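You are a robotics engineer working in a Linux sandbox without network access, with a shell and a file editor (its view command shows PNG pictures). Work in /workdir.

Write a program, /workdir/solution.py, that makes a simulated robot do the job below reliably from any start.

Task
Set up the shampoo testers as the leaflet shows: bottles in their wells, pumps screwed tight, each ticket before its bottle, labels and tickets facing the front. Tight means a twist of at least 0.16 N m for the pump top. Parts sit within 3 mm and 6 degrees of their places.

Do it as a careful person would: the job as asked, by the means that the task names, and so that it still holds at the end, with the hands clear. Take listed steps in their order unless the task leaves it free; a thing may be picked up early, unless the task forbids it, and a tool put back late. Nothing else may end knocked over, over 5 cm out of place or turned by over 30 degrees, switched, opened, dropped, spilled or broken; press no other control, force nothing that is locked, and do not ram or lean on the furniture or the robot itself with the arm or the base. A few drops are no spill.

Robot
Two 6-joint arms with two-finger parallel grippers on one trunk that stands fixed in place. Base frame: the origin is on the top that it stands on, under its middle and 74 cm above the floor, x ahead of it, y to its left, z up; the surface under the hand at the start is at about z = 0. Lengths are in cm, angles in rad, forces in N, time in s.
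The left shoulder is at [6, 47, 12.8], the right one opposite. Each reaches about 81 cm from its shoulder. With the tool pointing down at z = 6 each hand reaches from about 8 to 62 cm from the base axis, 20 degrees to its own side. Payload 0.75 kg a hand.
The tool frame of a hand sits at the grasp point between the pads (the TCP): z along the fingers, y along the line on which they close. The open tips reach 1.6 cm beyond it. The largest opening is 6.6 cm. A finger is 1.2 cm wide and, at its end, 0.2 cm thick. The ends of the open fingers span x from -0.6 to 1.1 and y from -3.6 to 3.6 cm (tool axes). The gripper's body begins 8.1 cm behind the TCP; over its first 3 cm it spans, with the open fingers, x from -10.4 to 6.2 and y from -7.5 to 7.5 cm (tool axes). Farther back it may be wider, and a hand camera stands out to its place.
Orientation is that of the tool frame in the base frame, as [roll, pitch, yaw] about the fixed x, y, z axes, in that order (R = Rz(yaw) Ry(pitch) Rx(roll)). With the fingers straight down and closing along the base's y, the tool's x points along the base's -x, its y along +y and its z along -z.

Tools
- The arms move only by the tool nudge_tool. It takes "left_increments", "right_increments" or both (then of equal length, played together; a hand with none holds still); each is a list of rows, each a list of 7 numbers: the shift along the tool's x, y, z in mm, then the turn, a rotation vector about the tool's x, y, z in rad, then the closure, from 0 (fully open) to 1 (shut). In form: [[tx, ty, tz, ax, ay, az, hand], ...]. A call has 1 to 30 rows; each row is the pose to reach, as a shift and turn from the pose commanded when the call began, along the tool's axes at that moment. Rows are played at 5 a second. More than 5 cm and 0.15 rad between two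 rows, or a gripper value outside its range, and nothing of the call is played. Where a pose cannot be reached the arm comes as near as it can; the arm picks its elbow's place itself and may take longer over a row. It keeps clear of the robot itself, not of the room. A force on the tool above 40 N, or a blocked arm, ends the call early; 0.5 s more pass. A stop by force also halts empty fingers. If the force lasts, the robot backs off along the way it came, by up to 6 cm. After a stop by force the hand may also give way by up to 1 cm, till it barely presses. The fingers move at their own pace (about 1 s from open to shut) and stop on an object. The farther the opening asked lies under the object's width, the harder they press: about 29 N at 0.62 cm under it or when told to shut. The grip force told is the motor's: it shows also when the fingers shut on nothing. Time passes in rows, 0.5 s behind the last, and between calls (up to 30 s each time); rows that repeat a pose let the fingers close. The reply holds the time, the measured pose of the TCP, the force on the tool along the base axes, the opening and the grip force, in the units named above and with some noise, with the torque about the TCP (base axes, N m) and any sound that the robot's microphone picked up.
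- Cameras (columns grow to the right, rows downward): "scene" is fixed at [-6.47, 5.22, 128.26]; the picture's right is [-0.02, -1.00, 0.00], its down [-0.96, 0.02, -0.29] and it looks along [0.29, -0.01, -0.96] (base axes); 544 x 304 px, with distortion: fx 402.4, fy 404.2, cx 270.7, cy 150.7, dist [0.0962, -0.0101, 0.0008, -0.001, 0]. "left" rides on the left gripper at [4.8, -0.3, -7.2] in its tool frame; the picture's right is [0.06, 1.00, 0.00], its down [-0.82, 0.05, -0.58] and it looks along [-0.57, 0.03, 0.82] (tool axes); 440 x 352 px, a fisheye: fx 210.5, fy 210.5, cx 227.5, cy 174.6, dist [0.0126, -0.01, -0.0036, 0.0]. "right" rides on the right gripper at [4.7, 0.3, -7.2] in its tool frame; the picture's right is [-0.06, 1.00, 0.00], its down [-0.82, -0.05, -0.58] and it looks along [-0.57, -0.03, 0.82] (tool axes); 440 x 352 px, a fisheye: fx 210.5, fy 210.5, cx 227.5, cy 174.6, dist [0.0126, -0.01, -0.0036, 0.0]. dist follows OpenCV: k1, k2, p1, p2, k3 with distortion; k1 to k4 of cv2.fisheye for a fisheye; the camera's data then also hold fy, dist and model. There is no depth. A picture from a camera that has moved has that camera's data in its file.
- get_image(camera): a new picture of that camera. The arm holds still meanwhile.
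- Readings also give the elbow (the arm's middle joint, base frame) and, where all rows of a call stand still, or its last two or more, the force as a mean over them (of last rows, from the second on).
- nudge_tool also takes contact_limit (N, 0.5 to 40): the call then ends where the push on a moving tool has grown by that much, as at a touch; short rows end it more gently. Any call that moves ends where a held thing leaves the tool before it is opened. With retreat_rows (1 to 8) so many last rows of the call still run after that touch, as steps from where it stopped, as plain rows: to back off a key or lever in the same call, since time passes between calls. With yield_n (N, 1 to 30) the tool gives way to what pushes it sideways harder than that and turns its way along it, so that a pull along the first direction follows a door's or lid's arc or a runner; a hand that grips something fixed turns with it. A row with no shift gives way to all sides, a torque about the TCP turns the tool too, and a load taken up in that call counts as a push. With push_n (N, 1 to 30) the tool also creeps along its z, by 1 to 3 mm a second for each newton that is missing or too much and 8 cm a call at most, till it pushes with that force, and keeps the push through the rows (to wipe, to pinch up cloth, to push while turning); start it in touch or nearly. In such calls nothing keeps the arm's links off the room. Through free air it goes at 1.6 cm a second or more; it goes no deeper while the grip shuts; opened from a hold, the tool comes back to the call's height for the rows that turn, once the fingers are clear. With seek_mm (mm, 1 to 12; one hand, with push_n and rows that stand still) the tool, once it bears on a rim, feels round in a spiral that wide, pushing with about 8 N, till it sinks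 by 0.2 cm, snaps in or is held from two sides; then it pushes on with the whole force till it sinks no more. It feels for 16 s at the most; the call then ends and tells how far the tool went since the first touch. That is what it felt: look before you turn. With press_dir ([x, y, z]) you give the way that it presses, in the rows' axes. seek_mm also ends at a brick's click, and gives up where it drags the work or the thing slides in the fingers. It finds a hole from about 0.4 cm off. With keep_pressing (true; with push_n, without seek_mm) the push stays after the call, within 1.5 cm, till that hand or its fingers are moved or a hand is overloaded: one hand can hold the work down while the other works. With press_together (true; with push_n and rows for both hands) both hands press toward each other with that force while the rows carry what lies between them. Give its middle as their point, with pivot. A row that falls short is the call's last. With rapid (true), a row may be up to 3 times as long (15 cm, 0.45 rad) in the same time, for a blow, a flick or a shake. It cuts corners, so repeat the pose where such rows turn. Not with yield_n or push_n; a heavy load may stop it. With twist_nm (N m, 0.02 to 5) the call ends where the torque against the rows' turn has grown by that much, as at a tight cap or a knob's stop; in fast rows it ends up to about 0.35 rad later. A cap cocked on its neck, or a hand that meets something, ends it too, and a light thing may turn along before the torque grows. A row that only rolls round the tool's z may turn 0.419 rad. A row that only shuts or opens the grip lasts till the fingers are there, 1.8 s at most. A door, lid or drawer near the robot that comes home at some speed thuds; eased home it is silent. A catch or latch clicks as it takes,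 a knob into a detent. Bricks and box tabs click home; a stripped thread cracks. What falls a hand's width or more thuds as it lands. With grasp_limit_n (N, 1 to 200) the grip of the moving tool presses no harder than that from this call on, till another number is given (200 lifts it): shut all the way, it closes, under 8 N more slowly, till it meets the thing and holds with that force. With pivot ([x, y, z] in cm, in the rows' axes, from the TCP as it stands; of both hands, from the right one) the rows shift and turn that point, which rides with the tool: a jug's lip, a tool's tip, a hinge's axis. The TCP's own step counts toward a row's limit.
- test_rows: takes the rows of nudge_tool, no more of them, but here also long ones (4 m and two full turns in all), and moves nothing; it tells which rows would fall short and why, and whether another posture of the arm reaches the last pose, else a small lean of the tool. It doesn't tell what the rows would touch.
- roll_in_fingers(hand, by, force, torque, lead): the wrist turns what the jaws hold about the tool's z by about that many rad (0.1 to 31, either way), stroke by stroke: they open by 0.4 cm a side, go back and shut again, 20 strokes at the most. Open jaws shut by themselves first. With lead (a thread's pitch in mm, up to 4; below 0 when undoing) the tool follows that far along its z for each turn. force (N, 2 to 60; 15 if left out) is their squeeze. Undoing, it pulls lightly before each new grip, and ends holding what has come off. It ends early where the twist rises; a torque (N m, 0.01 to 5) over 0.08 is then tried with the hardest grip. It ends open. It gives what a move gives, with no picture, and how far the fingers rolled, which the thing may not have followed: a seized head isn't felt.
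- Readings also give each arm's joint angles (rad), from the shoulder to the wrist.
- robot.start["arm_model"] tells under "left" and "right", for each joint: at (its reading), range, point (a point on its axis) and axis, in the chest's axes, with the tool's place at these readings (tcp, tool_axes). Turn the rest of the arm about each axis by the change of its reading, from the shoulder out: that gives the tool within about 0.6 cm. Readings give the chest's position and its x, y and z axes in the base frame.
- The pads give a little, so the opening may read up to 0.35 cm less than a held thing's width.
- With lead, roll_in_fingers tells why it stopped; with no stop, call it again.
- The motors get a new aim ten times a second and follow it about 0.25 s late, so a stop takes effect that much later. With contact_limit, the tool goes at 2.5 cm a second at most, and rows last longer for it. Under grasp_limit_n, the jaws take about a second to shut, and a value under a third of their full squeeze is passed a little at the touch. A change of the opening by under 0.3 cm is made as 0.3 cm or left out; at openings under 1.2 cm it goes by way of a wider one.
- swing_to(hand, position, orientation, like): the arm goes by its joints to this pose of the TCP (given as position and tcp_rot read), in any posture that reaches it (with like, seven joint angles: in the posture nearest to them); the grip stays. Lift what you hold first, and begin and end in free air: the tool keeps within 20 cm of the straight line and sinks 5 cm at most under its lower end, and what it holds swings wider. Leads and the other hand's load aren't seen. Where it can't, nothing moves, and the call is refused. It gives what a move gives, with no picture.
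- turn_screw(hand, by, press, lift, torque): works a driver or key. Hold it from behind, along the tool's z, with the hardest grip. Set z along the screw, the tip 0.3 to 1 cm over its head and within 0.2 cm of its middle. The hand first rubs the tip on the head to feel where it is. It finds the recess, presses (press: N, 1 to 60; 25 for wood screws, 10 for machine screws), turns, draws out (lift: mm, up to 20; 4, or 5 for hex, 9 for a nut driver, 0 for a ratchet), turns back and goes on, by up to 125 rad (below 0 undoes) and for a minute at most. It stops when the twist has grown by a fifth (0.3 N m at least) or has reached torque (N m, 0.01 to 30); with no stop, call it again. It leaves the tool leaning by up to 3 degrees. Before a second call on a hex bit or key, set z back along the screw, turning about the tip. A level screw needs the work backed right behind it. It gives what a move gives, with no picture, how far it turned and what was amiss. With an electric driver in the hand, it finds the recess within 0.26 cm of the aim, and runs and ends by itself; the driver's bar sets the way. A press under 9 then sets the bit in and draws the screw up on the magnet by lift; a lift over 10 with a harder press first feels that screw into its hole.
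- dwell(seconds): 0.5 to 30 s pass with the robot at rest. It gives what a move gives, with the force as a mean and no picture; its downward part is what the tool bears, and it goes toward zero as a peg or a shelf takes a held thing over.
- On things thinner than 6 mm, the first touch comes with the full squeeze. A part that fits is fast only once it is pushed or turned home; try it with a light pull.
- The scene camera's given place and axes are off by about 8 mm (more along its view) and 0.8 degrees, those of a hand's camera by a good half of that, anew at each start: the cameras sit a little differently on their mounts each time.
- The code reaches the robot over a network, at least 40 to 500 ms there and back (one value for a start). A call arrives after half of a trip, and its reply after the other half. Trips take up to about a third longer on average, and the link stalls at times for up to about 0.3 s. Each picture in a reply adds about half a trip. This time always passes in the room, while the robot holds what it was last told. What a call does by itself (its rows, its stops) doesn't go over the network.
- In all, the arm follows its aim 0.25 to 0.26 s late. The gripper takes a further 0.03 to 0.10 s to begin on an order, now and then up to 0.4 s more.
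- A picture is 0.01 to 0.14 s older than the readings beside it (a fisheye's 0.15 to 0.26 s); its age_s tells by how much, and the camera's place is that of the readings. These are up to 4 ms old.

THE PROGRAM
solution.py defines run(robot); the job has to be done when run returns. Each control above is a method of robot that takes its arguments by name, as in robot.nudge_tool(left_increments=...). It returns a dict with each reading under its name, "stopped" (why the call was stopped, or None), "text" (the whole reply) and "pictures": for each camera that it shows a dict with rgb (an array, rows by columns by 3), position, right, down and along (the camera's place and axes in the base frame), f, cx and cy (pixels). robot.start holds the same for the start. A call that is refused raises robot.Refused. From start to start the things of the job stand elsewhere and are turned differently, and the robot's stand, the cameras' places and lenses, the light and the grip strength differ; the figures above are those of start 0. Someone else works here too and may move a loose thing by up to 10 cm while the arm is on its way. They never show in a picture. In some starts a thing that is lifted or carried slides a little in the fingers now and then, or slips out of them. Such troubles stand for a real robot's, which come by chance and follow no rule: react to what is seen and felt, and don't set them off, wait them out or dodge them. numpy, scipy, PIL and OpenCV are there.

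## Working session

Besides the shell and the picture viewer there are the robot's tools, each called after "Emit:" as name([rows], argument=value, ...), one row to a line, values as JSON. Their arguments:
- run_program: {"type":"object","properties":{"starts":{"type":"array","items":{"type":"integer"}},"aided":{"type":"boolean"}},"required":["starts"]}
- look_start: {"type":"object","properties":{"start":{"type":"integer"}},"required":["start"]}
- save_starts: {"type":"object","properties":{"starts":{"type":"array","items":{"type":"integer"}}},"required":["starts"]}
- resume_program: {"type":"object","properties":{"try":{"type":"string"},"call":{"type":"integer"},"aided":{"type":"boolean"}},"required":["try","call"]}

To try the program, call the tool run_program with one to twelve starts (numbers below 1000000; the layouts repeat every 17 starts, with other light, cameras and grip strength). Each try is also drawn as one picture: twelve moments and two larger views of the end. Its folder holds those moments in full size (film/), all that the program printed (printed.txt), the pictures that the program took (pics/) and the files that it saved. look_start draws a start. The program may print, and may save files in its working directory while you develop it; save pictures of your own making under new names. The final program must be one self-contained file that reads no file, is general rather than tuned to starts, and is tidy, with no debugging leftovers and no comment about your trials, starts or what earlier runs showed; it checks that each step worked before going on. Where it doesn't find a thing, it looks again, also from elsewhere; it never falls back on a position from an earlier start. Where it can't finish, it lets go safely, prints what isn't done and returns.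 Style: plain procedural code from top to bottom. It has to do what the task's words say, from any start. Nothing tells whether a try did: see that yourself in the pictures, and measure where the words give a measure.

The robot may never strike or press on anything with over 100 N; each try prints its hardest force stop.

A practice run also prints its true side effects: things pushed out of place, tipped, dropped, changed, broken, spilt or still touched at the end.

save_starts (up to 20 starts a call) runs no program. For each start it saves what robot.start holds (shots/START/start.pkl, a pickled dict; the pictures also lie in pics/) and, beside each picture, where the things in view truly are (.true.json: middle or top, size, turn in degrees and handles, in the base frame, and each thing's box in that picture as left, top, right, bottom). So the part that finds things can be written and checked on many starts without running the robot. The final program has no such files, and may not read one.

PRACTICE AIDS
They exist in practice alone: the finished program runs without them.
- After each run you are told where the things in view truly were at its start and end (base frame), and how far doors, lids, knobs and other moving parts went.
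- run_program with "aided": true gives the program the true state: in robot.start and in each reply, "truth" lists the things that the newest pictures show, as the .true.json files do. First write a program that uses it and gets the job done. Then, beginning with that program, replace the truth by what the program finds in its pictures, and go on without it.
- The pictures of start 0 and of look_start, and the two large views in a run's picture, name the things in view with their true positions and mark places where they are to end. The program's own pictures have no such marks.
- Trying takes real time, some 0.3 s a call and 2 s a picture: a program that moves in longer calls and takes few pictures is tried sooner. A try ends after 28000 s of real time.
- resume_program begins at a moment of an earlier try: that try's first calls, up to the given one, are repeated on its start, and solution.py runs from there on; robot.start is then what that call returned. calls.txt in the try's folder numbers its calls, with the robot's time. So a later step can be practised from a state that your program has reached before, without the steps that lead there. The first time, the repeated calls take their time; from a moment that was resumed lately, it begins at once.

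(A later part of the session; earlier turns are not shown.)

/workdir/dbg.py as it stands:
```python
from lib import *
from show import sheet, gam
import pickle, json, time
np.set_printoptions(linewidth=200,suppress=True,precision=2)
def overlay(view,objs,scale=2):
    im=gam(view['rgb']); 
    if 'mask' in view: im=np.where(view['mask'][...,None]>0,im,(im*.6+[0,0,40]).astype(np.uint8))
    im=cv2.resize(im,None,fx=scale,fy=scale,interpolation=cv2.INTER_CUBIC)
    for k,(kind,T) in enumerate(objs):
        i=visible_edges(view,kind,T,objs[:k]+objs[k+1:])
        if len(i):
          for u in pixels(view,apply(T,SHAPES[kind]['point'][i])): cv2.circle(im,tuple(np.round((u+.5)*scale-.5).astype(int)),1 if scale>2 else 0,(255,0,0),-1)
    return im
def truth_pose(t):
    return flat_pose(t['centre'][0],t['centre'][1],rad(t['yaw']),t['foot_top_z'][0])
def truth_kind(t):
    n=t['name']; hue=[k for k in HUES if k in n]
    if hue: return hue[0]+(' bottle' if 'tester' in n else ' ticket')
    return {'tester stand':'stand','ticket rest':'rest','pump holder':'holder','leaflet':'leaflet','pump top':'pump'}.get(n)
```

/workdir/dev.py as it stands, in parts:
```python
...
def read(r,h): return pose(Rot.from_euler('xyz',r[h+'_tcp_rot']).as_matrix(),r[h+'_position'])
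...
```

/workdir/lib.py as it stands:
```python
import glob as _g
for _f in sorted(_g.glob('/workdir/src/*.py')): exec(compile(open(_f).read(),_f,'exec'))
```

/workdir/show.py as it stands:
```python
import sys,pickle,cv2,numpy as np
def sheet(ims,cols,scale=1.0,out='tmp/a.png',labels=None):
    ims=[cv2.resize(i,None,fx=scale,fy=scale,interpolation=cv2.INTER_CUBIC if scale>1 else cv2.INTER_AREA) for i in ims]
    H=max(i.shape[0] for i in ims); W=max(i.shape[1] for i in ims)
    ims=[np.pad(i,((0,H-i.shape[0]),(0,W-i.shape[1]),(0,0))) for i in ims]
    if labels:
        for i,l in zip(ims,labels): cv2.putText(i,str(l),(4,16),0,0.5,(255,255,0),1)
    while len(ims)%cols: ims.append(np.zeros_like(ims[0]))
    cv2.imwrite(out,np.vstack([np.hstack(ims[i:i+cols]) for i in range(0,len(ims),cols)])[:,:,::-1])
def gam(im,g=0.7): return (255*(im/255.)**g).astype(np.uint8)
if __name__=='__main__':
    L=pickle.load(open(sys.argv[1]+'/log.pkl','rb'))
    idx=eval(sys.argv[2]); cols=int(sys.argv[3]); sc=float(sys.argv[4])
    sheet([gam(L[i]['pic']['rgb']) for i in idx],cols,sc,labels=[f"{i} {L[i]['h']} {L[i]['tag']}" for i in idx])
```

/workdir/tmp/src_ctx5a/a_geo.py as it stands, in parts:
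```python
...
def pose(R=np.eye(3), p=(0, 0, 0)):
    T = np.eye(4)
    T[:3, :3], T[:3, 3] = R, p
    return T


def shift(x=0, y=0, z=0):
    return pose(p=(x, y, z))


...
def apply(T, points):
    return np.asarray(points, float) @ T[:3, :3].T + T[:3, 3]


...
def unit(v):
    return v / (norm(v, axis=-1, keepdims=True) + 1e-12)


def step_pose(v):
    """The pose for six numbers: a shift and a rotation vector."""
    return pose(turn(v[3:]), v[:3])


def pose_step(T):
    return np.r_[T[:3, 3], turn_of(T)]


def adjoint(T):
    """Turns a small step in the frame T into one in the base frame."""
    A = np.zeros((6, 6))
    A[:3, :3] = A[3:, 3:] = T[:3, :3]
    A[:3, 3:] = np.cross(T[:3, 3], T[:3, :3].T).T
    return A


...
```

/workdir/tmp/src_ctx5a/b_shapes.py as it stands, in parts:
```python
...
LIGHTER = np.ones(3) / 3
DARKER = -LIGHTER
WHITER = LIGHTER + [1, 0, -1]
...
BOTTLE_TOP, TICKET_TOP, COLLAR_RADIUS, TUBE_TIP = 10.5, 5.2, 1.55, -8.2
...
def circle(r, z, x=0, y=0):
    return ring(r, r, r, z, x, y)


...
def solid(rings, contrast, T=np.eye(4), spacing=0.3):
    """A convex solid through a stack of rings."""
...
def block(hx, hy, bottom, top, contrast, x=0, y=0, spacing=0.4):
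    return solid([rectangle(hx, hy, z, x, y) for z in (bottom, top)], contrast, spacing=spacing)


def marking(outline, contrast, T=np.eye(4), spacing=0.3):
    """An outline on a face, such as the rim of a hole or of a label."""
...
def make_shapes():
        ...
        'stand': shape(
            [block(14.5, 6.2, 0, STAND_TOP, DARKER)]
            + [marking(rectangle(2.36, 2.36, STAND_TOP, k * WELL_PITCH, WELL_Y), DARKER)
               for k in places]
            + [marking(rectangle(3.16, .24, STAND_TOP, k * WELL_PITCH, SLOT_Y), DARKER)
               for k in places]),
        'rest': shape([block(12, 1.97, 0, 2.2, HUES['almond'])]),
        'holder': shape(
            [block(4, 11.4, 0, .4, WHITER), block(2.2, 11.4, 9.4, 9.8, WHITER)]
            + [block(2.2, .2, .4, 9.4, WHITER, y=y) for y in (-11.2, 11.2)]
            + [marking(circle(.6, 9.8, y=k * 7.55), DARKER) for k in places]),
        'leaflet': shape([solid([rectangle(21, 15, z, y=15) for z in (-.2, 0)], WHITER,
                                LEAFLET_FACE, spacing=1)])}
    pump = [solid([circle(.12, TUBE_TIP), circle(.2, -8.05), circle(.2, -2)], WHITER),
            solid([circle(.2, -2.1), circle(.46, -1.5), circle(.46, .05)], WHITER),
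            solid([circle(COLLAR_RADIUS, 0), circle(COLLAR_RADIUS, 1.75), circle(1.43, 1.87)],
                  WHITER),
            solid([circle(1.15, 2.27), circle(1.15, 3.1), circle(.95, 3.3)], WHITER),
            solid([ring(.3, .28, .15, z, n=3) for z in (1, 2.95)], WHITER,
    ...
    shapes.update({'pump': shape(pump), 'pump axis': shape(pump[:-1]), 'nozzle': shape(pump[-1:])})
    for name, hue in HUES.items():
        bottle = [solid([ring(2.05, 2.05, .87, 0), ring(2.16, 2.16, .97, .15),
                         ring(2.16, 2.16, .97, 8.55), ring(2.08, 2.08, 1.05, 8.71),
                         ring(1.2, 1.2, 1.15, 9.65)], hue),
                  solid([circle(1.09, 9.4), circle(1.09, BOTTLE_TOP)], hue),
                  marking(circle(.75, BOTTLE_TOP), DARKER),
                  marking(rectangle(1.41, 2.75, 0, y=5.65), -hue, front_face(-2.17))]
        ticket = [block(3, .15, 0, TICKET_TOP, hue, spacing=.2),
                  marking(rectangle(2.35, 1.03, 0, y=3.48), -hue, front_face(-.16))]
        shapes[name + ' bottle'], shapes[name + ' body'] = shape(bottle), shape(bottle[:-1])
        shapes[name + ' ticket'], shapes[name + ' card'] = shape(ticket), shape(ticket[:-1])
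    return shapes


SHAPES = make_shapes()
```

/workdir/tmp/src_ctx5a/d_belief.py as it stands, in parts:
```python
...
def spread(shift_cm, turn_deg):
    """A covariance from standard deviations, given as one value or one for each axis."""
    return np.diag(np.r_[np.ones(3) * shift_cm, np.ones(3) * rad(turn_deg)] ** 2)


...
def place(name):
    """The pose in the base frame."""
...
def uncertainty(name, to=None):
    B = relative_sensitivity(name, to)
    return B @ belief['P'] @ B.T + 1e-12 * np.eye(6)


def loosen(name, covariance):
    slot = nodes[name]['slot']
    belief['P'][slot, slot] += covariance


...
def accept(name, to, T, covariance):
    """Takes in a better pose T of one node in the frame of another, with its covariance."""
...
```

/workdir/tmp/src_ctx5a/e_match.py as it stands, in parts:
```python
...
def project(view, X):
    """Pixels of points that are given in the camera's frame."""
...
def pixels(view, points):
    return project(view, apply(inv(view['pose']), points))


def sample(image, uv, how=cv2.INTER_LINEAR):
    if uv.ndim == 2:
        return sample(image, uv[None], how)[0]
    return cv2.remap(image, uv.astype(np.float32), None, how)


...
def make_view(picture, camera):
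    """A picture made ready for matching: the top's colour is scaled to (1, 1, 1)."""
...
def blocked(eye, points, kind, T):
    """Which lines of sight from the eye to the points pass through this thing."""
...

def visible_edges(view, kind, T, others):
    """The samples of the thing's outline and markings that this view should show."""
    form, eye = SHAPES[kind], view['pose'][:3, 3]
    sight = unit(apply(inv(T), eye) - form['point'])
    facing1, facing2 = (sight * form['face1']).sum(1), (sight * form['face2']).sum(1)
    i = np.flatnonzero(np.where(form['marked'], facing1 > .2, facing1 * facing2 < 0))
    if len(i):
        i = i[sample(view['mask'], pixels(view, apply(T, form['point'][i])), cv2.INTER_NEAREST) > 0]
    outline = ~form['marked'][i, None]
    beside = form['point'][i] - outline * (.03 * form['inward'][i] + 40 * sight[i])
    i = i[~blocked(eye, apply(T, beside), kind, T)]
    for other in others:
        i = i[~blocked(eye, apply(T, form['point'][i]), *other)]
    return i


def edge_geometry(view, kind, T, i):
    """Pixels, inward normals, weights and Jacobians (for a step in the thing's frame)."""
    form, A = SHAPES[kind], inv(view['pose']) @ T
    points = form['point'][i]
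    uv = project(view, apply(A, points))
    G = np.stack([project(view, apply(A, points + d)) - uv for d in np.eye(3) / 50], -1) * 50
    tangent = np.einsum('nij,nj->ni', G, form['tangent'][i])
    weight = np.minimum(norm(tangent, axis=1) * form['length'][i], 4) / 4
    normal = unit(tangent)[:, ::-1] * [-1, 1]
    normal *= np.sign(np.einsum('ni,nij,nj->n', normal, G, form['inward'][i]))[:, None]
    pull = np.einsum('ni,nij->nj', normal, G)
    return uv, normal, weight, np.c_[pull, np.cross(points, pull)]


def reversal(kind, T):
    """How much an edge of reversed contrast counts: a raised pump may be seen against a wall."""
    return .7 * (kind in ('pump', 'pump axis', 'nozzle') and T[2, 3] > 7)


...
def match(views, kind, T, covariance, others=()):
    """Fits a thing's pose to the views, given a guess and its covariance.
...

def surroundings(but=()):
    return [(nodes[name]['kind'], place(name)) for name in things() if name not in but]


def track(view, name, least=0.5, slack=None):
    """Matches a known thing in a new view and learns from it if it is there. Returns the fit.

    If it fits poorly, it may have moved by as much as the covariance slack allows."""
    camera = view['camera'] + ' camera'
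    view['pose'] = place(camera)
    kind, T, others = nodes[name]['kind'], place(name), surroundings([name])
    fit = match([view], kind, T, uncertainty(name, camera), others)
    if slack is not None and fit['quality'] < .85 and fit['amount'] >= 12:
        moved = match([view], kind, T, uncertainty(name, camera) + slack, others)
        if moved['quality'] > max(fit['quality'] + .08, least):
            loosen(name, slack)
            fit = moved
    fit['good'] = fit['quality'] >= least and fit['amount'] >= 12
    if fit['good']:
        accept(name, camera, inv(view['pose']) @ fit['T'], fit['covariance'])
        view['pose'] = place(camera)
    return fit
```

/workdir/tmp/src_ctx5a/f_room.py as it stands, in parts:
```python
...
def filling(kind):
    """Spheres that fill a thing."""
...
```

```bash
cd /workdir && cat > bench.py <<'E'
"""offline tests of tracking on logged looks"""
import lib,re,glob
from dbg import *
def view_of(e):
    fp=lib.free_pixels; lib.free_pixels=lambda v,c:e['mask']; pl=lib.place; lib.place=lambda n:e['pose']; belief.setdefault('reply',{})
    try: return lib.make_view(e['pic'],e['h'])
    finally: lib.free_pixels=fp; lib.place=pl
MOUNT={s:pose(np.array(a).T,p) for s,p,a in [('left',[4.8,-.3,-7.2],[[.06,1,0],[-.82,.05,-.58],[-.57,.03,.82]]),('right',[4.7,.3,-7.2],[[-.06,1,0],[-.82,-.05,-.58],[-.57,-.03,.82]])]}
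for s in MOUNT: MOUNT[s][:3,:3]=Rotation.from_matrix(MOUNT[s][:3,:3]).as_matrix()
def nearest(e):
    H=e['pose']@inv(MOUNT[e['h']]); best=None
    for k,(kind,T) in enumerate(e['objs']):
        if kind.split()[-1] in('bottle','ticket','pump'):
            S=filling(kind); d=(norm(apply(T,S[:,:3])-apply(H,[0,0,.8]),axis=1)-S[:,3]).min()
            if best is None or d<best[0]: best=(d,k)
    k=best[1]; return best[0],e['objs'][k][0],e['objs'][k][1],e['objs'][:k]+e['objs'][k+1:],H
def load(run): return pickle.load(open('runs/'+run+'/log.pkl','rb'))
if __name__=='__main__':
    ims=[]
    for run,i in [('036_start35',10),('036_start35',12),('036_start40',47),('036_start41',107),('036_start42',30),('036_start37',86)]:
        e=load(run)[i]; v=view_of(e); d,kind,T,others,H=nearest(e); A=adjoint(inv(inv(H)@T)); C=A@spread((.6,.1,.6),(2,8,2))@A.T
        rng=np.random.default_rng(0); fits=[]
        for _ in range(30):
            X=T@step_pose(rng.multivariate_normal(np.zeros(6),C)); fits.append(match([v],kind,X,C/4,others))
        fits.sort(key=lambda f:-f['quality'])
        print(run,i,kind)
        for f in fits[:4]: s=pose_step(inv(H)@f['T']@inv(T)@H); print('  q%.2f a%.0f'%(f['quality'],f['amount']),s[:3],np.degrees(s[3:]).round())
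        ims.append(overlay(dict(v,mask=np.ones_like(v['mask'])),[(kind,fits[0]['T'])],1.6)[:480,160:570].copy())
    sheet(ims,3,1)
E
time python bench.py
```

```text
036_start35 10 fig bottle
  q0.58 a66 [ 0.02  0.05 -0.02] [-0. -0. -1.]
  q0.47 a66 [ 0.04 -0.04 -0.02] [ 2. -0. -1.]
  q0.46 a66 [ 0.01  0.15 -0.04] [-3.  0.  1.]
  q0.45 a65 [-0.01  0.02 -0.02] [-0. -0.  1.]
036_start35 12 fig bottle
  q0.51 a70 [ 0.14 -0.11  0.31] [2. 5. 0.]
  q0.48 a67 [ 0.27  0.05 -0.45] [-1. -1. -0.]
  q0.48 a71 [ 0.12 -0.15  0.27] [1. 6. 0.]
  q0.43 a69 [ 0.18 -0.08  0.26] [ 1.  5. -0.]
036_start40 47 pump
  q0.61 a101 [ 0.15  0.02 -0.05] [ 0. -1. -0.]
  q0.59 a106 [-0.49 -0.02  0.48] [1. 2. 1.]
  q0.59 a107 [-0.45 -0.04  0.35] [-1.  3. -0.]
  q0.59 a103 [-0.09  0.04  0.18] [ 1. -1.  0.]
036_start41 107 almond ticket
  q0.27 a35 [-0.38 -0.09  0.83] [  1. -10.  -3.]
  q0.26 a46 [-0.25 -0.01 -0.05] [-1.  6.  0.]
  q0.24 a47 [-0.21 -0.02  0.98] [-1.  6.  1.]
  q0.24 a37 [ 0.92  0.07 -0.41] [ -2. -13.  -0.]
036_start42 30 pump
  q0.44 a77 [ 0.01 -0.14  0.12] [-0.  5. -3.]
  q0.41 a89 [-0.21  0.07  0.41] [ -2. -14.  -2.]
  q0.41 a80 [ 0.14 -0.18  0.01] [ 0.  2. -1.]
  q0.40 a73 [-0.28  0.08  0.31] [-2. 10.  0.]
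036_start37 86 pump
  q0.29 a82 [-0.47  0.25  0.37] [-3.  7.  0.]
  q0.28 a92 [ 0.42 -0.13 -0.8 ] [ 1. -9.  2.]
  q0.27 a94 [-0.5  -0.03  0.12] [ -0. -11.  -2.]
  q0.26 a96 [ 0.05 -0.07 -0.41] [  4. -10.   2.]
real	0m5.960s
user	0m6.013s
sys	0m0.240s
```

View /workdir/tmp/a.png

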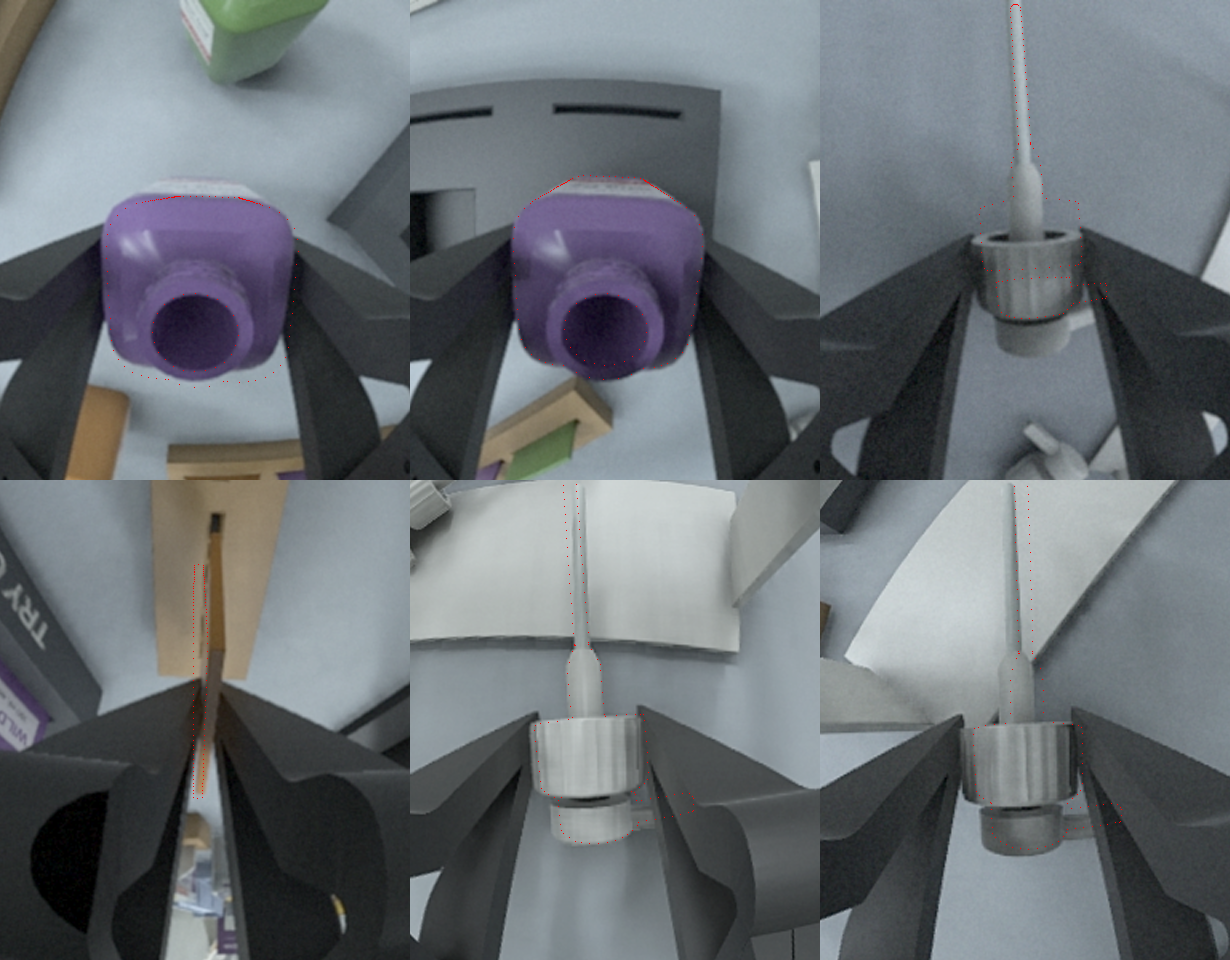

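```bash
cd /workdir && python - <<'E'
import re
s=open('src/e_match.py').read()
a=s.index('def visible_edges'); b=s.index('def edge_geometry')
s=s[:a]+'''def visible_edges(view, kind, T, others):
    """The samples of the thing's outline and markings that this view should show."""
    form, eye = SHAPES[kind], view['pose'][:3, 3]
    to_eye = apply(inv(T), eye) - form['point']
    sight = unit(to_eye)
    facing1, facing2 = (sight * form['face1']).sum(1), (sight * form['face2']).sum(1)
    grazing = np.minimum(norm(to_eye, axis=1) / 130, .2)
    i = np.flatnonzero(np.where(form['marked'], facing1 > grazing, facing1 * facing2 < 0))
    if len(i):
        i = i[sample(view['mask'], pixels(view, apply(T, form['point'][i])), cv2.INTER_NEAREST) > 0]
    outline = ~form['marked'][i, None]
    beside = form['point'][i] - outline * (.03 * form['inward'][i] + 40 * sight[i])
    i = i[~blocked(eye, apply(T, beside), kind, T)]
    for other in others:
        i = i[~blocked(eye, apply(T, form['point'][i]), *other)]
    return i


'''+s[b:]
a=s.index('def reversal'); b=s.index('def surroundings')
s=s[:a]+'''def edge_strength(slope, contrast, lenient):
    """The expected change of colour counts in full, any other by the share lenient."""
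    expected = (slope * contrast).sum(-1)
    if not lenient:
        return expected
    tint = slope - slope.mean(-1, keepdims=True)
    return np.maximum(expected, lenient * (abs(slope.mean(-1)) + norm(tint, axis=-1)))


def find_edges(view, uv, normal, contrast, reach, lenient):
    """Offsets along the normals to the likeliest edges, and how clear those are (0 to 1)."""
    step = 0.5
    offsets = np.arange(-reach - 1, reach + 1.01, step)
    line = uv[:, None] + normal[:, None] * offsets[:, None]
    sideways = (normal[:, ::-1] * [-1, 1])[:, None]
    profile = sum(sample(view['image'], line + k * sideways) for k in (-1.5, 0, 1.5)) / 3
    slope = edge_strength((profile[:, 2:] - profile[:, :-2]) / (2 * step), contrast[:, None], lenient)
    peak = ((slope[:, 1:-1] >= slope[:, :-2]) & (slope[:, 1:-1] > slope[:, 2:])
            & (sample(view['mask'], line[:, 2:-2], cv2.INTER_NEAREST) > 0))
    strength = peak * np.maximum(slope[:, 1:-1], 0) / (profile.mean(2)[:, 2:-2] + .25)
    offsets = offsets[2:-2]
    j = (strength / (strength + .06) * np.exp(-.8 * (offsets / reach) ** 2)).argmax(1)
    k = np.arange(len(j))
    a, b, c = slope[k, j], slope[k, j + 1], slope[k, j + 2]
    fraction = np.clip(.5 * (a - c) / np.minimum(a - 2 * b + c, -1e-9), -.5, .5)
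    return offsets[j] + step * fraction, strength[k, j] ** 2 / (strength[k, j] ** 2 + .02 ** 2)


def edge_scores(views, kind, T, others, steps, lenient=0):
    """How well the edges fit for each of these steps away from the pose T."""
    form, total = SHAPES[kind], np.zeros(len(steps))
    turns = Rotation.from_rotvec(steps[:, 3:]).as_matrix()
    for view in views:
        i = visible_edges(view, kind, T, others)
        i = i[::1 + len(i) // 160]
        if len(i):
            _, normal, weight, _ = edge_geometry(view, kind, T, i)
            moved = form['point'][i] @ turns.transpose(0, 2, 1) + steps[:, None, :3]
            uv = project(view, apply(inv(view['pose']) @ T, moved))
            slope = sum(sample(view['slopes'][k], uv) * np.float32(normal[:, k, None]) for k in (0, 1))
            response = edge_strength(slope, np.float32(form['contrast'][i]), lenient)
            total += response / (abs(response) + .04) @ weight
    return total


def search_widely(views, kind, T, covariance, others, tries, lenient):
    """The best of many steps drawn from the uncertainty, narrowed down round by round."""
    random = np.random.default_rng(0)
    values, vectors = np.linalg.eigh(covariance)
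    root = vectors * np.sqrt(np.maximum(values, 0))
    best = np.zeros((1, 6))
    for scale in (1.2, .5, .25, .12, .06):
        draws = np.repeat(best, tries // len(best), 0)
        draws = np.r_[best, draws + scale * random.normal(size=draws.shape)]
        scores = edge_scores(views, kind, T, others, draws @ root.T, lenient)
        ranked = draws[np.argsort(.004 * abs(scores).max() * (draws ** 2).sum(1) - scores)]
        best = ranked[:1]
        for draw in ranked[:300]:
            if len(best) < 6 and norm(best - draw, axis=1).min() > .8:
                best = np.r_[best, [draw]]
        tries = max(tries // 2, 180)
    return best @ root.T


MATCH_FLOOR = spread(0.03, 0.15)


def refine(views, kind, T, covariance, others, change, lenient):
    """Draws the edges to those in the pictures, beginning with this step away from T."""
    for reach in (4, 3, 2, 2):
        found, guess = [], T @ step_pose(change)
        for view in views:
            i = visible_edges(view, kind, guess, others)
            if len(i):
                uv, normal, weight, J = edge_geometry(view, kind, guess, i)
                found.append((J, weight) + find_edges(view, uv, normal, SHAPES[kind]['contrast'][i],
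                                                      reach, lenient))
        if not found:
            return dict(quality=0, amount=0, merit=0)
        J, weight, offset, clear = (np.concatenate(column) for column in zip(*found))
        target = offset + J @ change
        for _ in range(4):
            w = weight * clear / (1 + ((target - J @ change) / (reach / 4)) ** 2)
            H = J.T @ (J * w[:, None])
            damp = np.eye(6) - H @ inv(H + inv(MATCH_FLOOR))
            after = inv(inv(covariance) + damp @ H)
            change = after @ damp @ (J.T @ (w * target))
    hits = (weight * clear) @ (abs(target - J @ change) < 1)
    return dict(T=T @ step_pose(change), covariance=(after + after.T) / 2,
                quality=hits / weight.sum(), amount=weight.sum(),
                merit=hits / (weight.sum() + 15) - .003 * change @ inv(covariance) @ change)


def match(views, kind, T, covariance, others=(), lenient=0, candidates=1):
    """Fits a thing's pose to the views, given a guess and its covariance.

    Returns the pose, its covariance, the share of the edges that were found and their amount."""
    covariance = covariance + 1e-10 * np.eye(6)
    doubt, shown = 0, []
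    for view in views:
        i = visible_edges(view, kind, T, others)
        if len(i) >= 8:
            J = edge_geometry(view, kind, T, i)[3]
            doubt = max(doubt, np.sqrt(np.einsum('ni,ij,nj->n', J, covariance, J).mean()))
            shown.append(view)
    changes = np.zeros((1, 6))
    if doubt > 1.5:
        tries = int(np.clip(200 * doubt, 400, 2400) * np.sqrt(candidates))
        changes = search_widely(shown, kind, T, covariance, others, tries, lenient)[:candidates]
    return max((refine(shown, kind, T, covariance, others, change, lenient) for change in changes),
               key=lambda fit: fit['merit'])


'''+s[b:]
a=s.index('def track')
s=s[:a]+'''def track(view, name, least=0.5, slack=None):
    """Matches a known thing in a new view and learns from it if it is there. Returns the fit.

    If it fits poorly, it may have moved by as much as the covariance slack allows."""
    camera = view['camera'] + ' camera'
    view['pose'] = place(camera)
    kind, T, others = nodes[name]['kind'], place(name), surroundings([name])
    lenient = .6 * (nodes[name]['parent'] is not None or 'pump' in name)
    fit = match([view], kind, T, uncertainty(name, camera), others, lenient, 3)
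    if slack is not None and fit['quality'] < .85 and fit['amount'] >= 12:
        moved = match([view], kind, T, uncertainty(name, camera) + slack, others, lenient, 6)
        if moved['merit'] > fit['merit'] + .06 and moved['quality'] > least:
            loosen(name, slack)
            fit = moved
    fit['good'] = fit['quality'] >= least and fit['amount'] >= 12
    if fit['good']:
        accept(name, camera, inv(view['pose']) @ fit['T'], fit['covariance'])
        view['pose'] = place(camera)
    return fit
'''
open('src/e_match.py','w').write(s)
s=open('src/b_shapes.py').read()
s=s.replace("""                  WHITER),
            solid([circle(1.15, 2.27)""","""                  WHITER),
            marking(circle(1.27, 0), DARKER, pose(rx(np.pi))),
            solid([circle(1.15, 2.27)""")
open('src/b_shapes.py','w').write(s)
E
cat > b2.py <<'E'
from bench import *
ims=[]
for run,i in [('036_start35',10),('036_start35',12),('036_start40',47),('036_start41',107),('036_start42',30),('036_start37',86)]:
    e=load(run)[i]; v=view_of(e); d,kind,T,others,H=nearest(e); A=adjoint(inv(inv(H)@T)); C=A@spread((.7,.12,.7),(2,8,2))@A.T
    rng=np.random.default_rng(0); fits=[]; t=time.time()
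    for _ in range(5):
        X=T@step_pose(rng.multivariate_normal(np.zeros(6),C/2)); fits.append(match([v],kind,X,C,others,.6,6))
    fits.sort(key=lambda f:-f['quality'])
    print(run,i,kind,round((time.time()-t)/5,2))
    for f in fits: s=pose_step(inv(H)@f['T']@inv(T)@H); print('  q%.2f a%.0f'%(f['quality'],f['amount']),s[:3],np.degrees(s[3:]).round())
    ims.append(overlay(dict(v,mask=np.ones_like(v['mask'])),[(kind,fits[0]['T'])],2.1)[:630,270:690].copy())
sheet(ims,3,1)
E
python b2.py
```

```text
036_start35 10 fig bottle 0.21
  q0.63 a82 [ 0.18 -0.06  0.17] [2. 4. 1.]
  q0.62 a83 [ 0.15 -0.1   0.18] [2. 4. 1.]
  q0.61 a81 [ 0.23 -0.    0.03] [0. 4. 1.]
  q0.60 a66 [ 0.03  0.02 -0.  ] [ 0.  0. -1.]
  q0.59 a83 [ 0.21 -0.07  0.16] [2. 5. 1.]
036_start35 12 fig bottle 0.19
  q0.84 a82 [ 0.19 -0.11  0.19] [2. 5. 0.]
  q0.81 a82 [ 0.18 -0.08  0.19] [2. 5. 0.]
  q0.81 a82 [ 0.18 -0.08  0.19] [2. 5. 0.]
  q0.81 a82 [ 0.19 -0.09  0.19] [2. 5. 0.]
  q0.80 a82 [ 0.19 -0.09  0.19] [2. 5. 0.]
036_start40 47 pump 0.22
  q0.68 a102 [-0.4  -0.    0.28] [ 0. -4.  0.]
  q0.62 a88 [-0.18  0.03 -0.7 ] [  1. -20.   0.]
  q0.62 a109 [-0.65 -0.03  0.64] [0. 3. 1.]
  q0.61 a97 [-0.77  0.02 -0.45] [ 1. -8.  0.]
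  q0.59 a108 [-0.49 -0.05  0.48] [0. 2. 0.]
036_start41 107 almond ticket 0.08
  q0.93 a50 [ 0.31 -0.   -0.29] [0. 5. 0.]
  q0.90 a52 [0.19 0.04 0.71] [ 1. 10. -0.]
  q0.89 a49 [ 0.24 -0.03  0.01] [0. 6. 0.]
  q0.88 a45 [0.04 0.08 0.36] [ 0.  0. -1.]
  q0.86 a47 [ 0.17  0.   -0.24] [1. 1. 0.]
036_start42 30 pump 0.19
  q0.81 a81 [ 0.14 -0.22  0.  ] [-0.  2. -0.]
  q0.81 a81 [ 0.15 -0.21  0.  ] [-0.  2. -0.]
  q0.80 a81 [ 0.15 -0.2   0.  ] [-0.  2. -0.]
  q0.78 a81 [ 0.17 -0.18 -0.03] [0. 2. 0.]
  q0.74 a81 [ 0.16 -0.19 -0.02] [-0.  2. -0.]
036_start37 86 pump 0.19
  q0.81 a86 [-0.    0.03 -0.16] [-1. -0. -0.]
  q0.81 a87 [-0.04  0.04 -0.15] [-1.  0. -0.]
  q0.81 a85 [-0.01  0.04 -0.16] [-1.  0. -0.]
  q0.81 a86 [-0.    0.02 -0.17] [-1. -0. -0.]
  q0.79 a83 [ 0.03  0.05 -0.2 ] [-1.  1. -0.]
```

View /workdir/tmp/a.png

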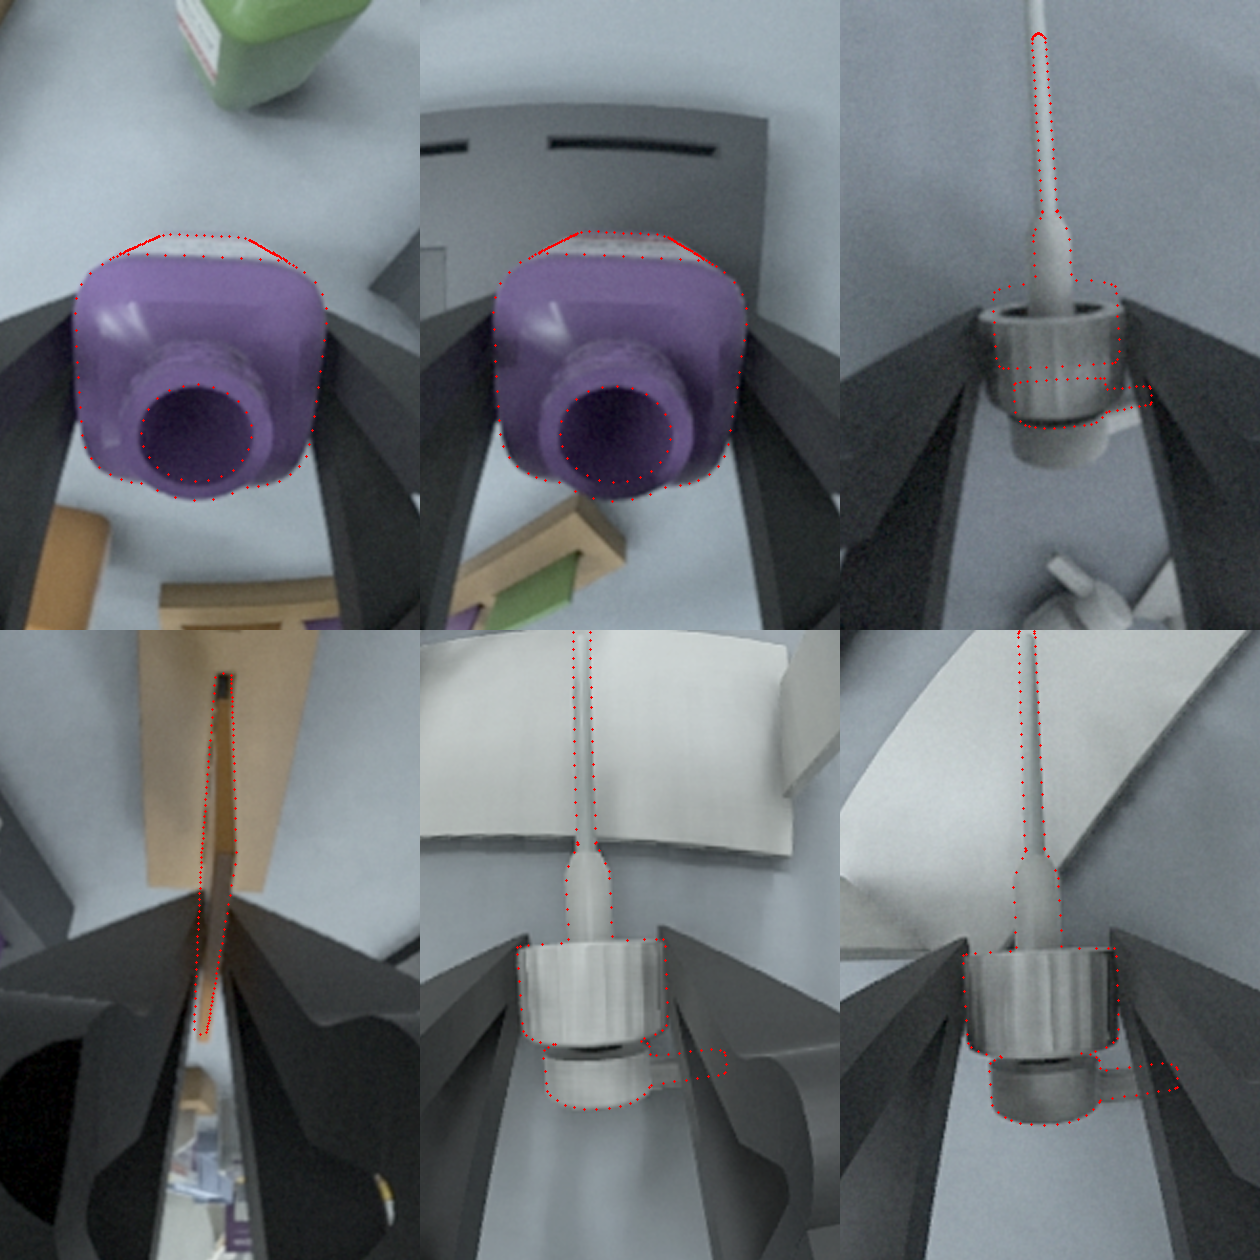

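```bash
cd /workdir && python - <<'E'
s=open('src/b_shapes.py').read()
s=s.replace("""        ticket = [block(3, .15, 0, TICKET_TOP, hue, spacing=.2),
""","""        ticket = [block(3, .15, 0, TICKET_TOP, hue, spacing=.2),
                  *[marking([[x, -.15, TICKET_TOP], [x, .15, TICKET_TOP]], LIGHTER) for x in (-3, 3)],
""")
open('src/b_shapes.py','w').write(s)
E
cat > b3.py <<'E'
from bench import *
import sys
def holds(run):
    out=[];cur=None
    for l in open(f'runs/{run}/printed.txt'):
        w=l.split()
        if len(w)<3: continue
        if w[2]=='pick_up' and w[3]!='->': cur=[]; out.append(cur)
        elif w[2] in('plan_move','put_in_place','tighten','lose'): cur=None
        elif w[2].startswith('look#') and cur is not None: cur.append((int(w[2][5:]),l))
    return [h for h in out if len(h)>=3]
SL=spread((.6,.1,.7),(2,8,2)); ims=[]; labels=[]
for run in sys.argv[1:]:
    L=load(run)
    for h in holds(run):
        d,kind,T,others,H=nearest(L[h[1][0]]); X=inv(H@shift(z=2.6))@T; X0=X.copy(); A=adjoint(inv(X)); C=A@spread(.2,(2,4,2))@A.T; S=A@SL@A.T; line=[]
        for i,l in h[2:-1] if len(h)>3 else h[2:]:
            e=L[i]; v=view_of(e); H=e['pose']@inv(MOUNT[e['h']]); others=[(k,Y) for k,Y in e['objs'] if not(k==kind and norm((Y-H@X)[:3,3])<4)]
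            f=match([v],kind,H@X,C,others,.6,3); tag=''
            if f['quality']<.85:
                g=match([v],kind,H@X,C+S,others,.6,6)
                if g['merit']>f['merit']+.06 and g['quality']>.4: f=g; tag='S'
            if not f['amount']: line.append('-'); continue
            Y=inv(H)@f['T']; s=pose_step(Y@inv(X)); X=Y; C=f['covariance']+spread(.05,1)
            big=norm(s[[0,2]])>.4 or abs(s[4])>rad(3.5)
            line.append(f"{f['quality']*100:.0f}{tag}"+(f"({s[0]:.1f},{s[2]:.1f},{np.degrees(s[4]):.0f})" if big else ''))
            if (big or f['quality']<.55) and len(ims)<24: ims.append(overlay(dict(v,mask=np.ones_like(v['mask'])),[(kind,f['T'])],1.1)[:340,140:360].copy()); labels.append(f'{run[-2:]} {i}')
        print(run[-2:],h[2][0],kind,' '.join(line))
sheet(ims,6,1,labels=labels)
E
time python b3.py 036_start35 036_start37 036_start39 036_start40 036_start41 036_start42
```

```text
35 10 fig bottle 61 80S 83 82 80 70S 71
35 20 olive bottle 81 79 83
35 26 almond bottle 86S 91 91
35 32 pump 64 77 76
35 38 pump 73(-0.1,-0.0,-4) 72 76 45
37 12 fig bottle 67 76 76
37 18 olive bottle 73 75 75
37 24 almond bottle 89 83 83
37 30 pump 71 79 82 81 76
37 50 pump 51(0.2,0.4,-1) 58S 59
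37 56 pump 88 81 83 85 84
37 77 pump 84
37 86 pump 80
37 95 pump 83
39 9 fig bottle 73S(0.0,1.7,-0) 85 91
39 15 olive bottle 74S 78 78
39 21 almond bottle 85 85 90
39 27 pump 76S(-0.1,0.4,-4) 78S 83 79 78
39 48 pump 76 76 78 79 77
39 69 pump 70 83S(0.3,-0.3,3) 90 82 79
39 94 fig ticket 94(0.4,0.1,0) 98 98
39 100 olive ticket 90 98 98
39 106 almond ticket 90 97 98
40 16 fig bottle 74 83 85
40 22 olive bottle 77 82 85
40 28 almond bottle 78 81 81
40 41 pump 60S(-0.1,0.8,-3) 64 61
40 47 pump 67 66 63
40 53 pump 66 74S(-0.7,1.3,2) 73
40 59 pump 66 76 82 74S(-1.3,-0.3,7) 77 76 74
40 88 pump 62 63 67 71 77
40 107 pump 74 68 70 77 77
40 129 fig ticket 92 96 91
40 135 olive ticket 85(0.0,-0.0,5) 99S(-0.3,0.1,-5) 99
40 141 almond ticket 89 99 99
41 10 fig bottle 69 75 73
41 16 olive bottle 72 77 77
41 22 almond bottle 75 78 78
41 28 pump 71 64 68
41 34 pump 74 74 73 76 71
41 55 pump 64 72 76 72 68
41 74 pump 71(-0.1,0.2,-4) 86 82 85 87
41 95 fig ticket 98 98 99
41 101 olive ticket 90S 94S 97
41 107 almond ticket 85
41 114 almond ticket 85
41 121 almond ticket 72(0.1,0.1,4)
41 128 almond ticket 79
41 135 almond ticket 94 97 98
42 12 fig bottle 73S 82 82
42 18 olive bottle 69 81 82
42 24 almond bottle 82 83 84
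42 30 pump 81
42 39 pump 74 73S(-0.5,0.5,1) 70
42 45 pump 79 83S(-0.1,0.2,4) 80 80 81
42 68 pump 71 54S(0.0,1.1,-10) 52
42 74 pump 63 75S 74 75 81
real	0m40.936s
user	0m50.922s
sys	0m0.904s
```

View /workdir/tmp/a.png

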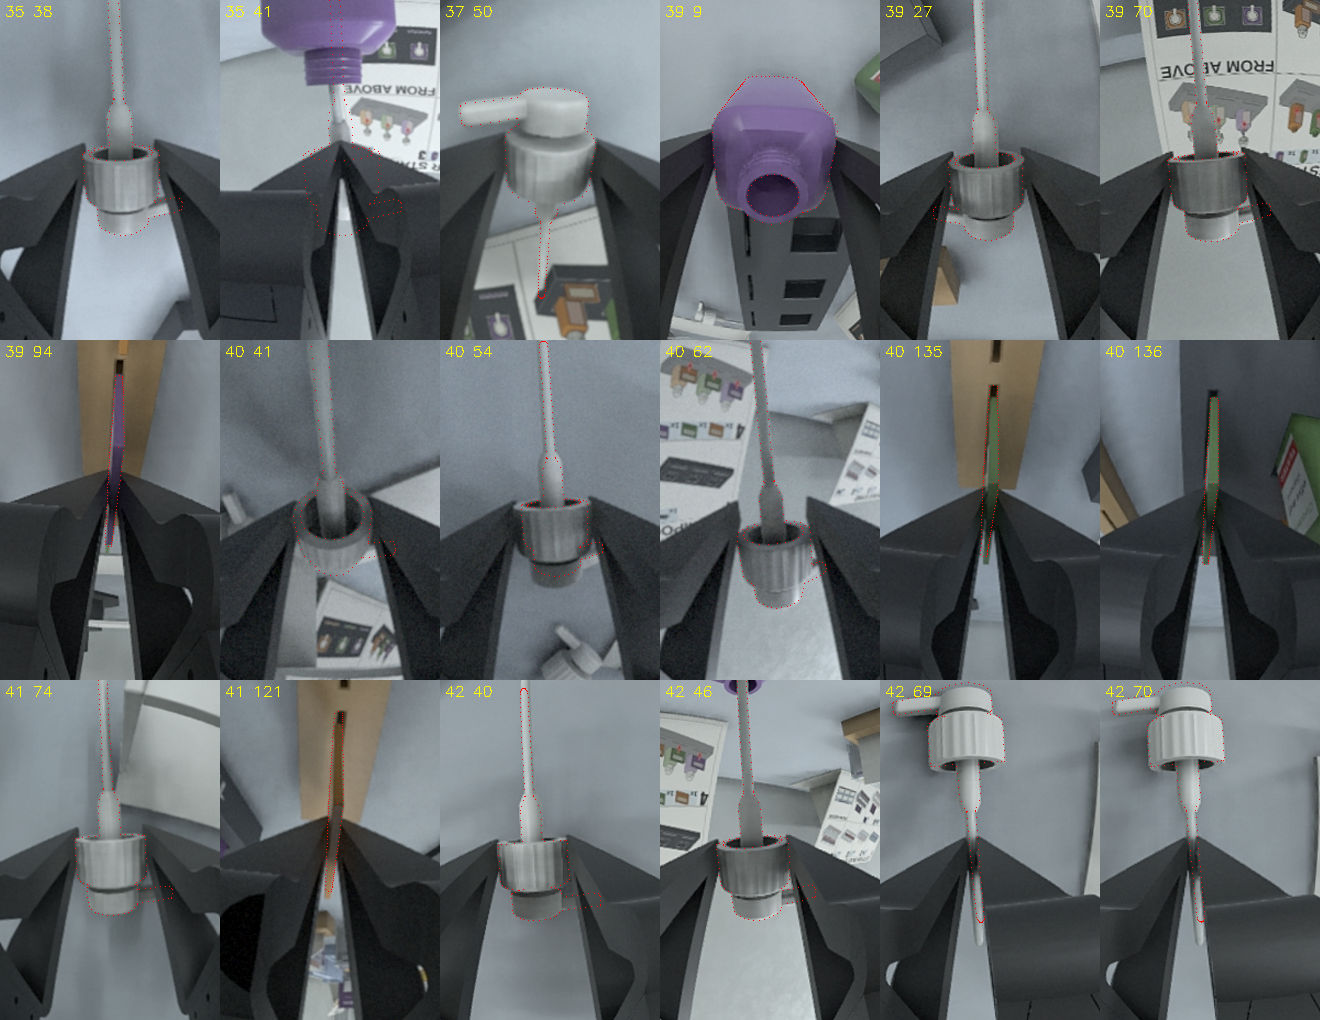

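```bash
cd /workdir && cat > b4.py <<'E'
from bench import *
import sys
def hitmap(v,kind,T,others,sc,len_=.6):
    im=cv2.resize(gam(v['rgb']),None,fx=sc,fy=sc,interpolation=cv2.INTER_CUBIC)
    i=visible_edges(v,kind,T,others); uv,n,w,J=edge_geometry(v,kind,T,i); off,cl=find_edges(v,uv,n,SHAPES[kind]['contrast'][i],2,len_)
    for u,o,c in zip(uv,off,cl): cv2.circle(im,tuple(np.round((u+.5)*sc-.5).astype(int)),2,(0,255,0) if abs(o)<1 and c>.6 else (255,255,0) if abs(o)<1 else (255,0,0),-1)
    return im
if __name__=='__main__':
  ims=[]
  for run,k,i,box in [('036_start40',52,53,(160,80,290,250)),('036_start42',38,39,(160,80,290,250)),('036_start42',67,68,(160,0,290,170)),('036_start37',49,50,(160,70,290,240)),('036_start41',54,56,(160,80,290,250)),('036_start39',47,49,(160,80,290,250))]:
    L=load(run); d,kind,T,others,H=nearest(L[k]); X=inv(H@shift(z=2.6))@T; A=adjoint(inv(X)); C=A@spread(.2,(2,4,2))@A.T
    e=L[i]; v=view_of(e); H=e['pose']@inv(MOUNT[e['h']]); f=match([v],kind,H@X,C,(),.6,6); print(f['quality'])
    ims.append(hitmap(v,kind,f['T'],(),3.3)[int(box[1]*3.3):int(box[1]*3.3)+560,int(box[0]*3.3):int(box[0]*3.3)+429].copy())
  sheet(ims,3,1)
E
python b4.py
```

```text
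0.6637497240161724
0.7494644188280462
0.7193039906194603
0.5195781629754609
0.7282714133475553
0.7640610789051594
```

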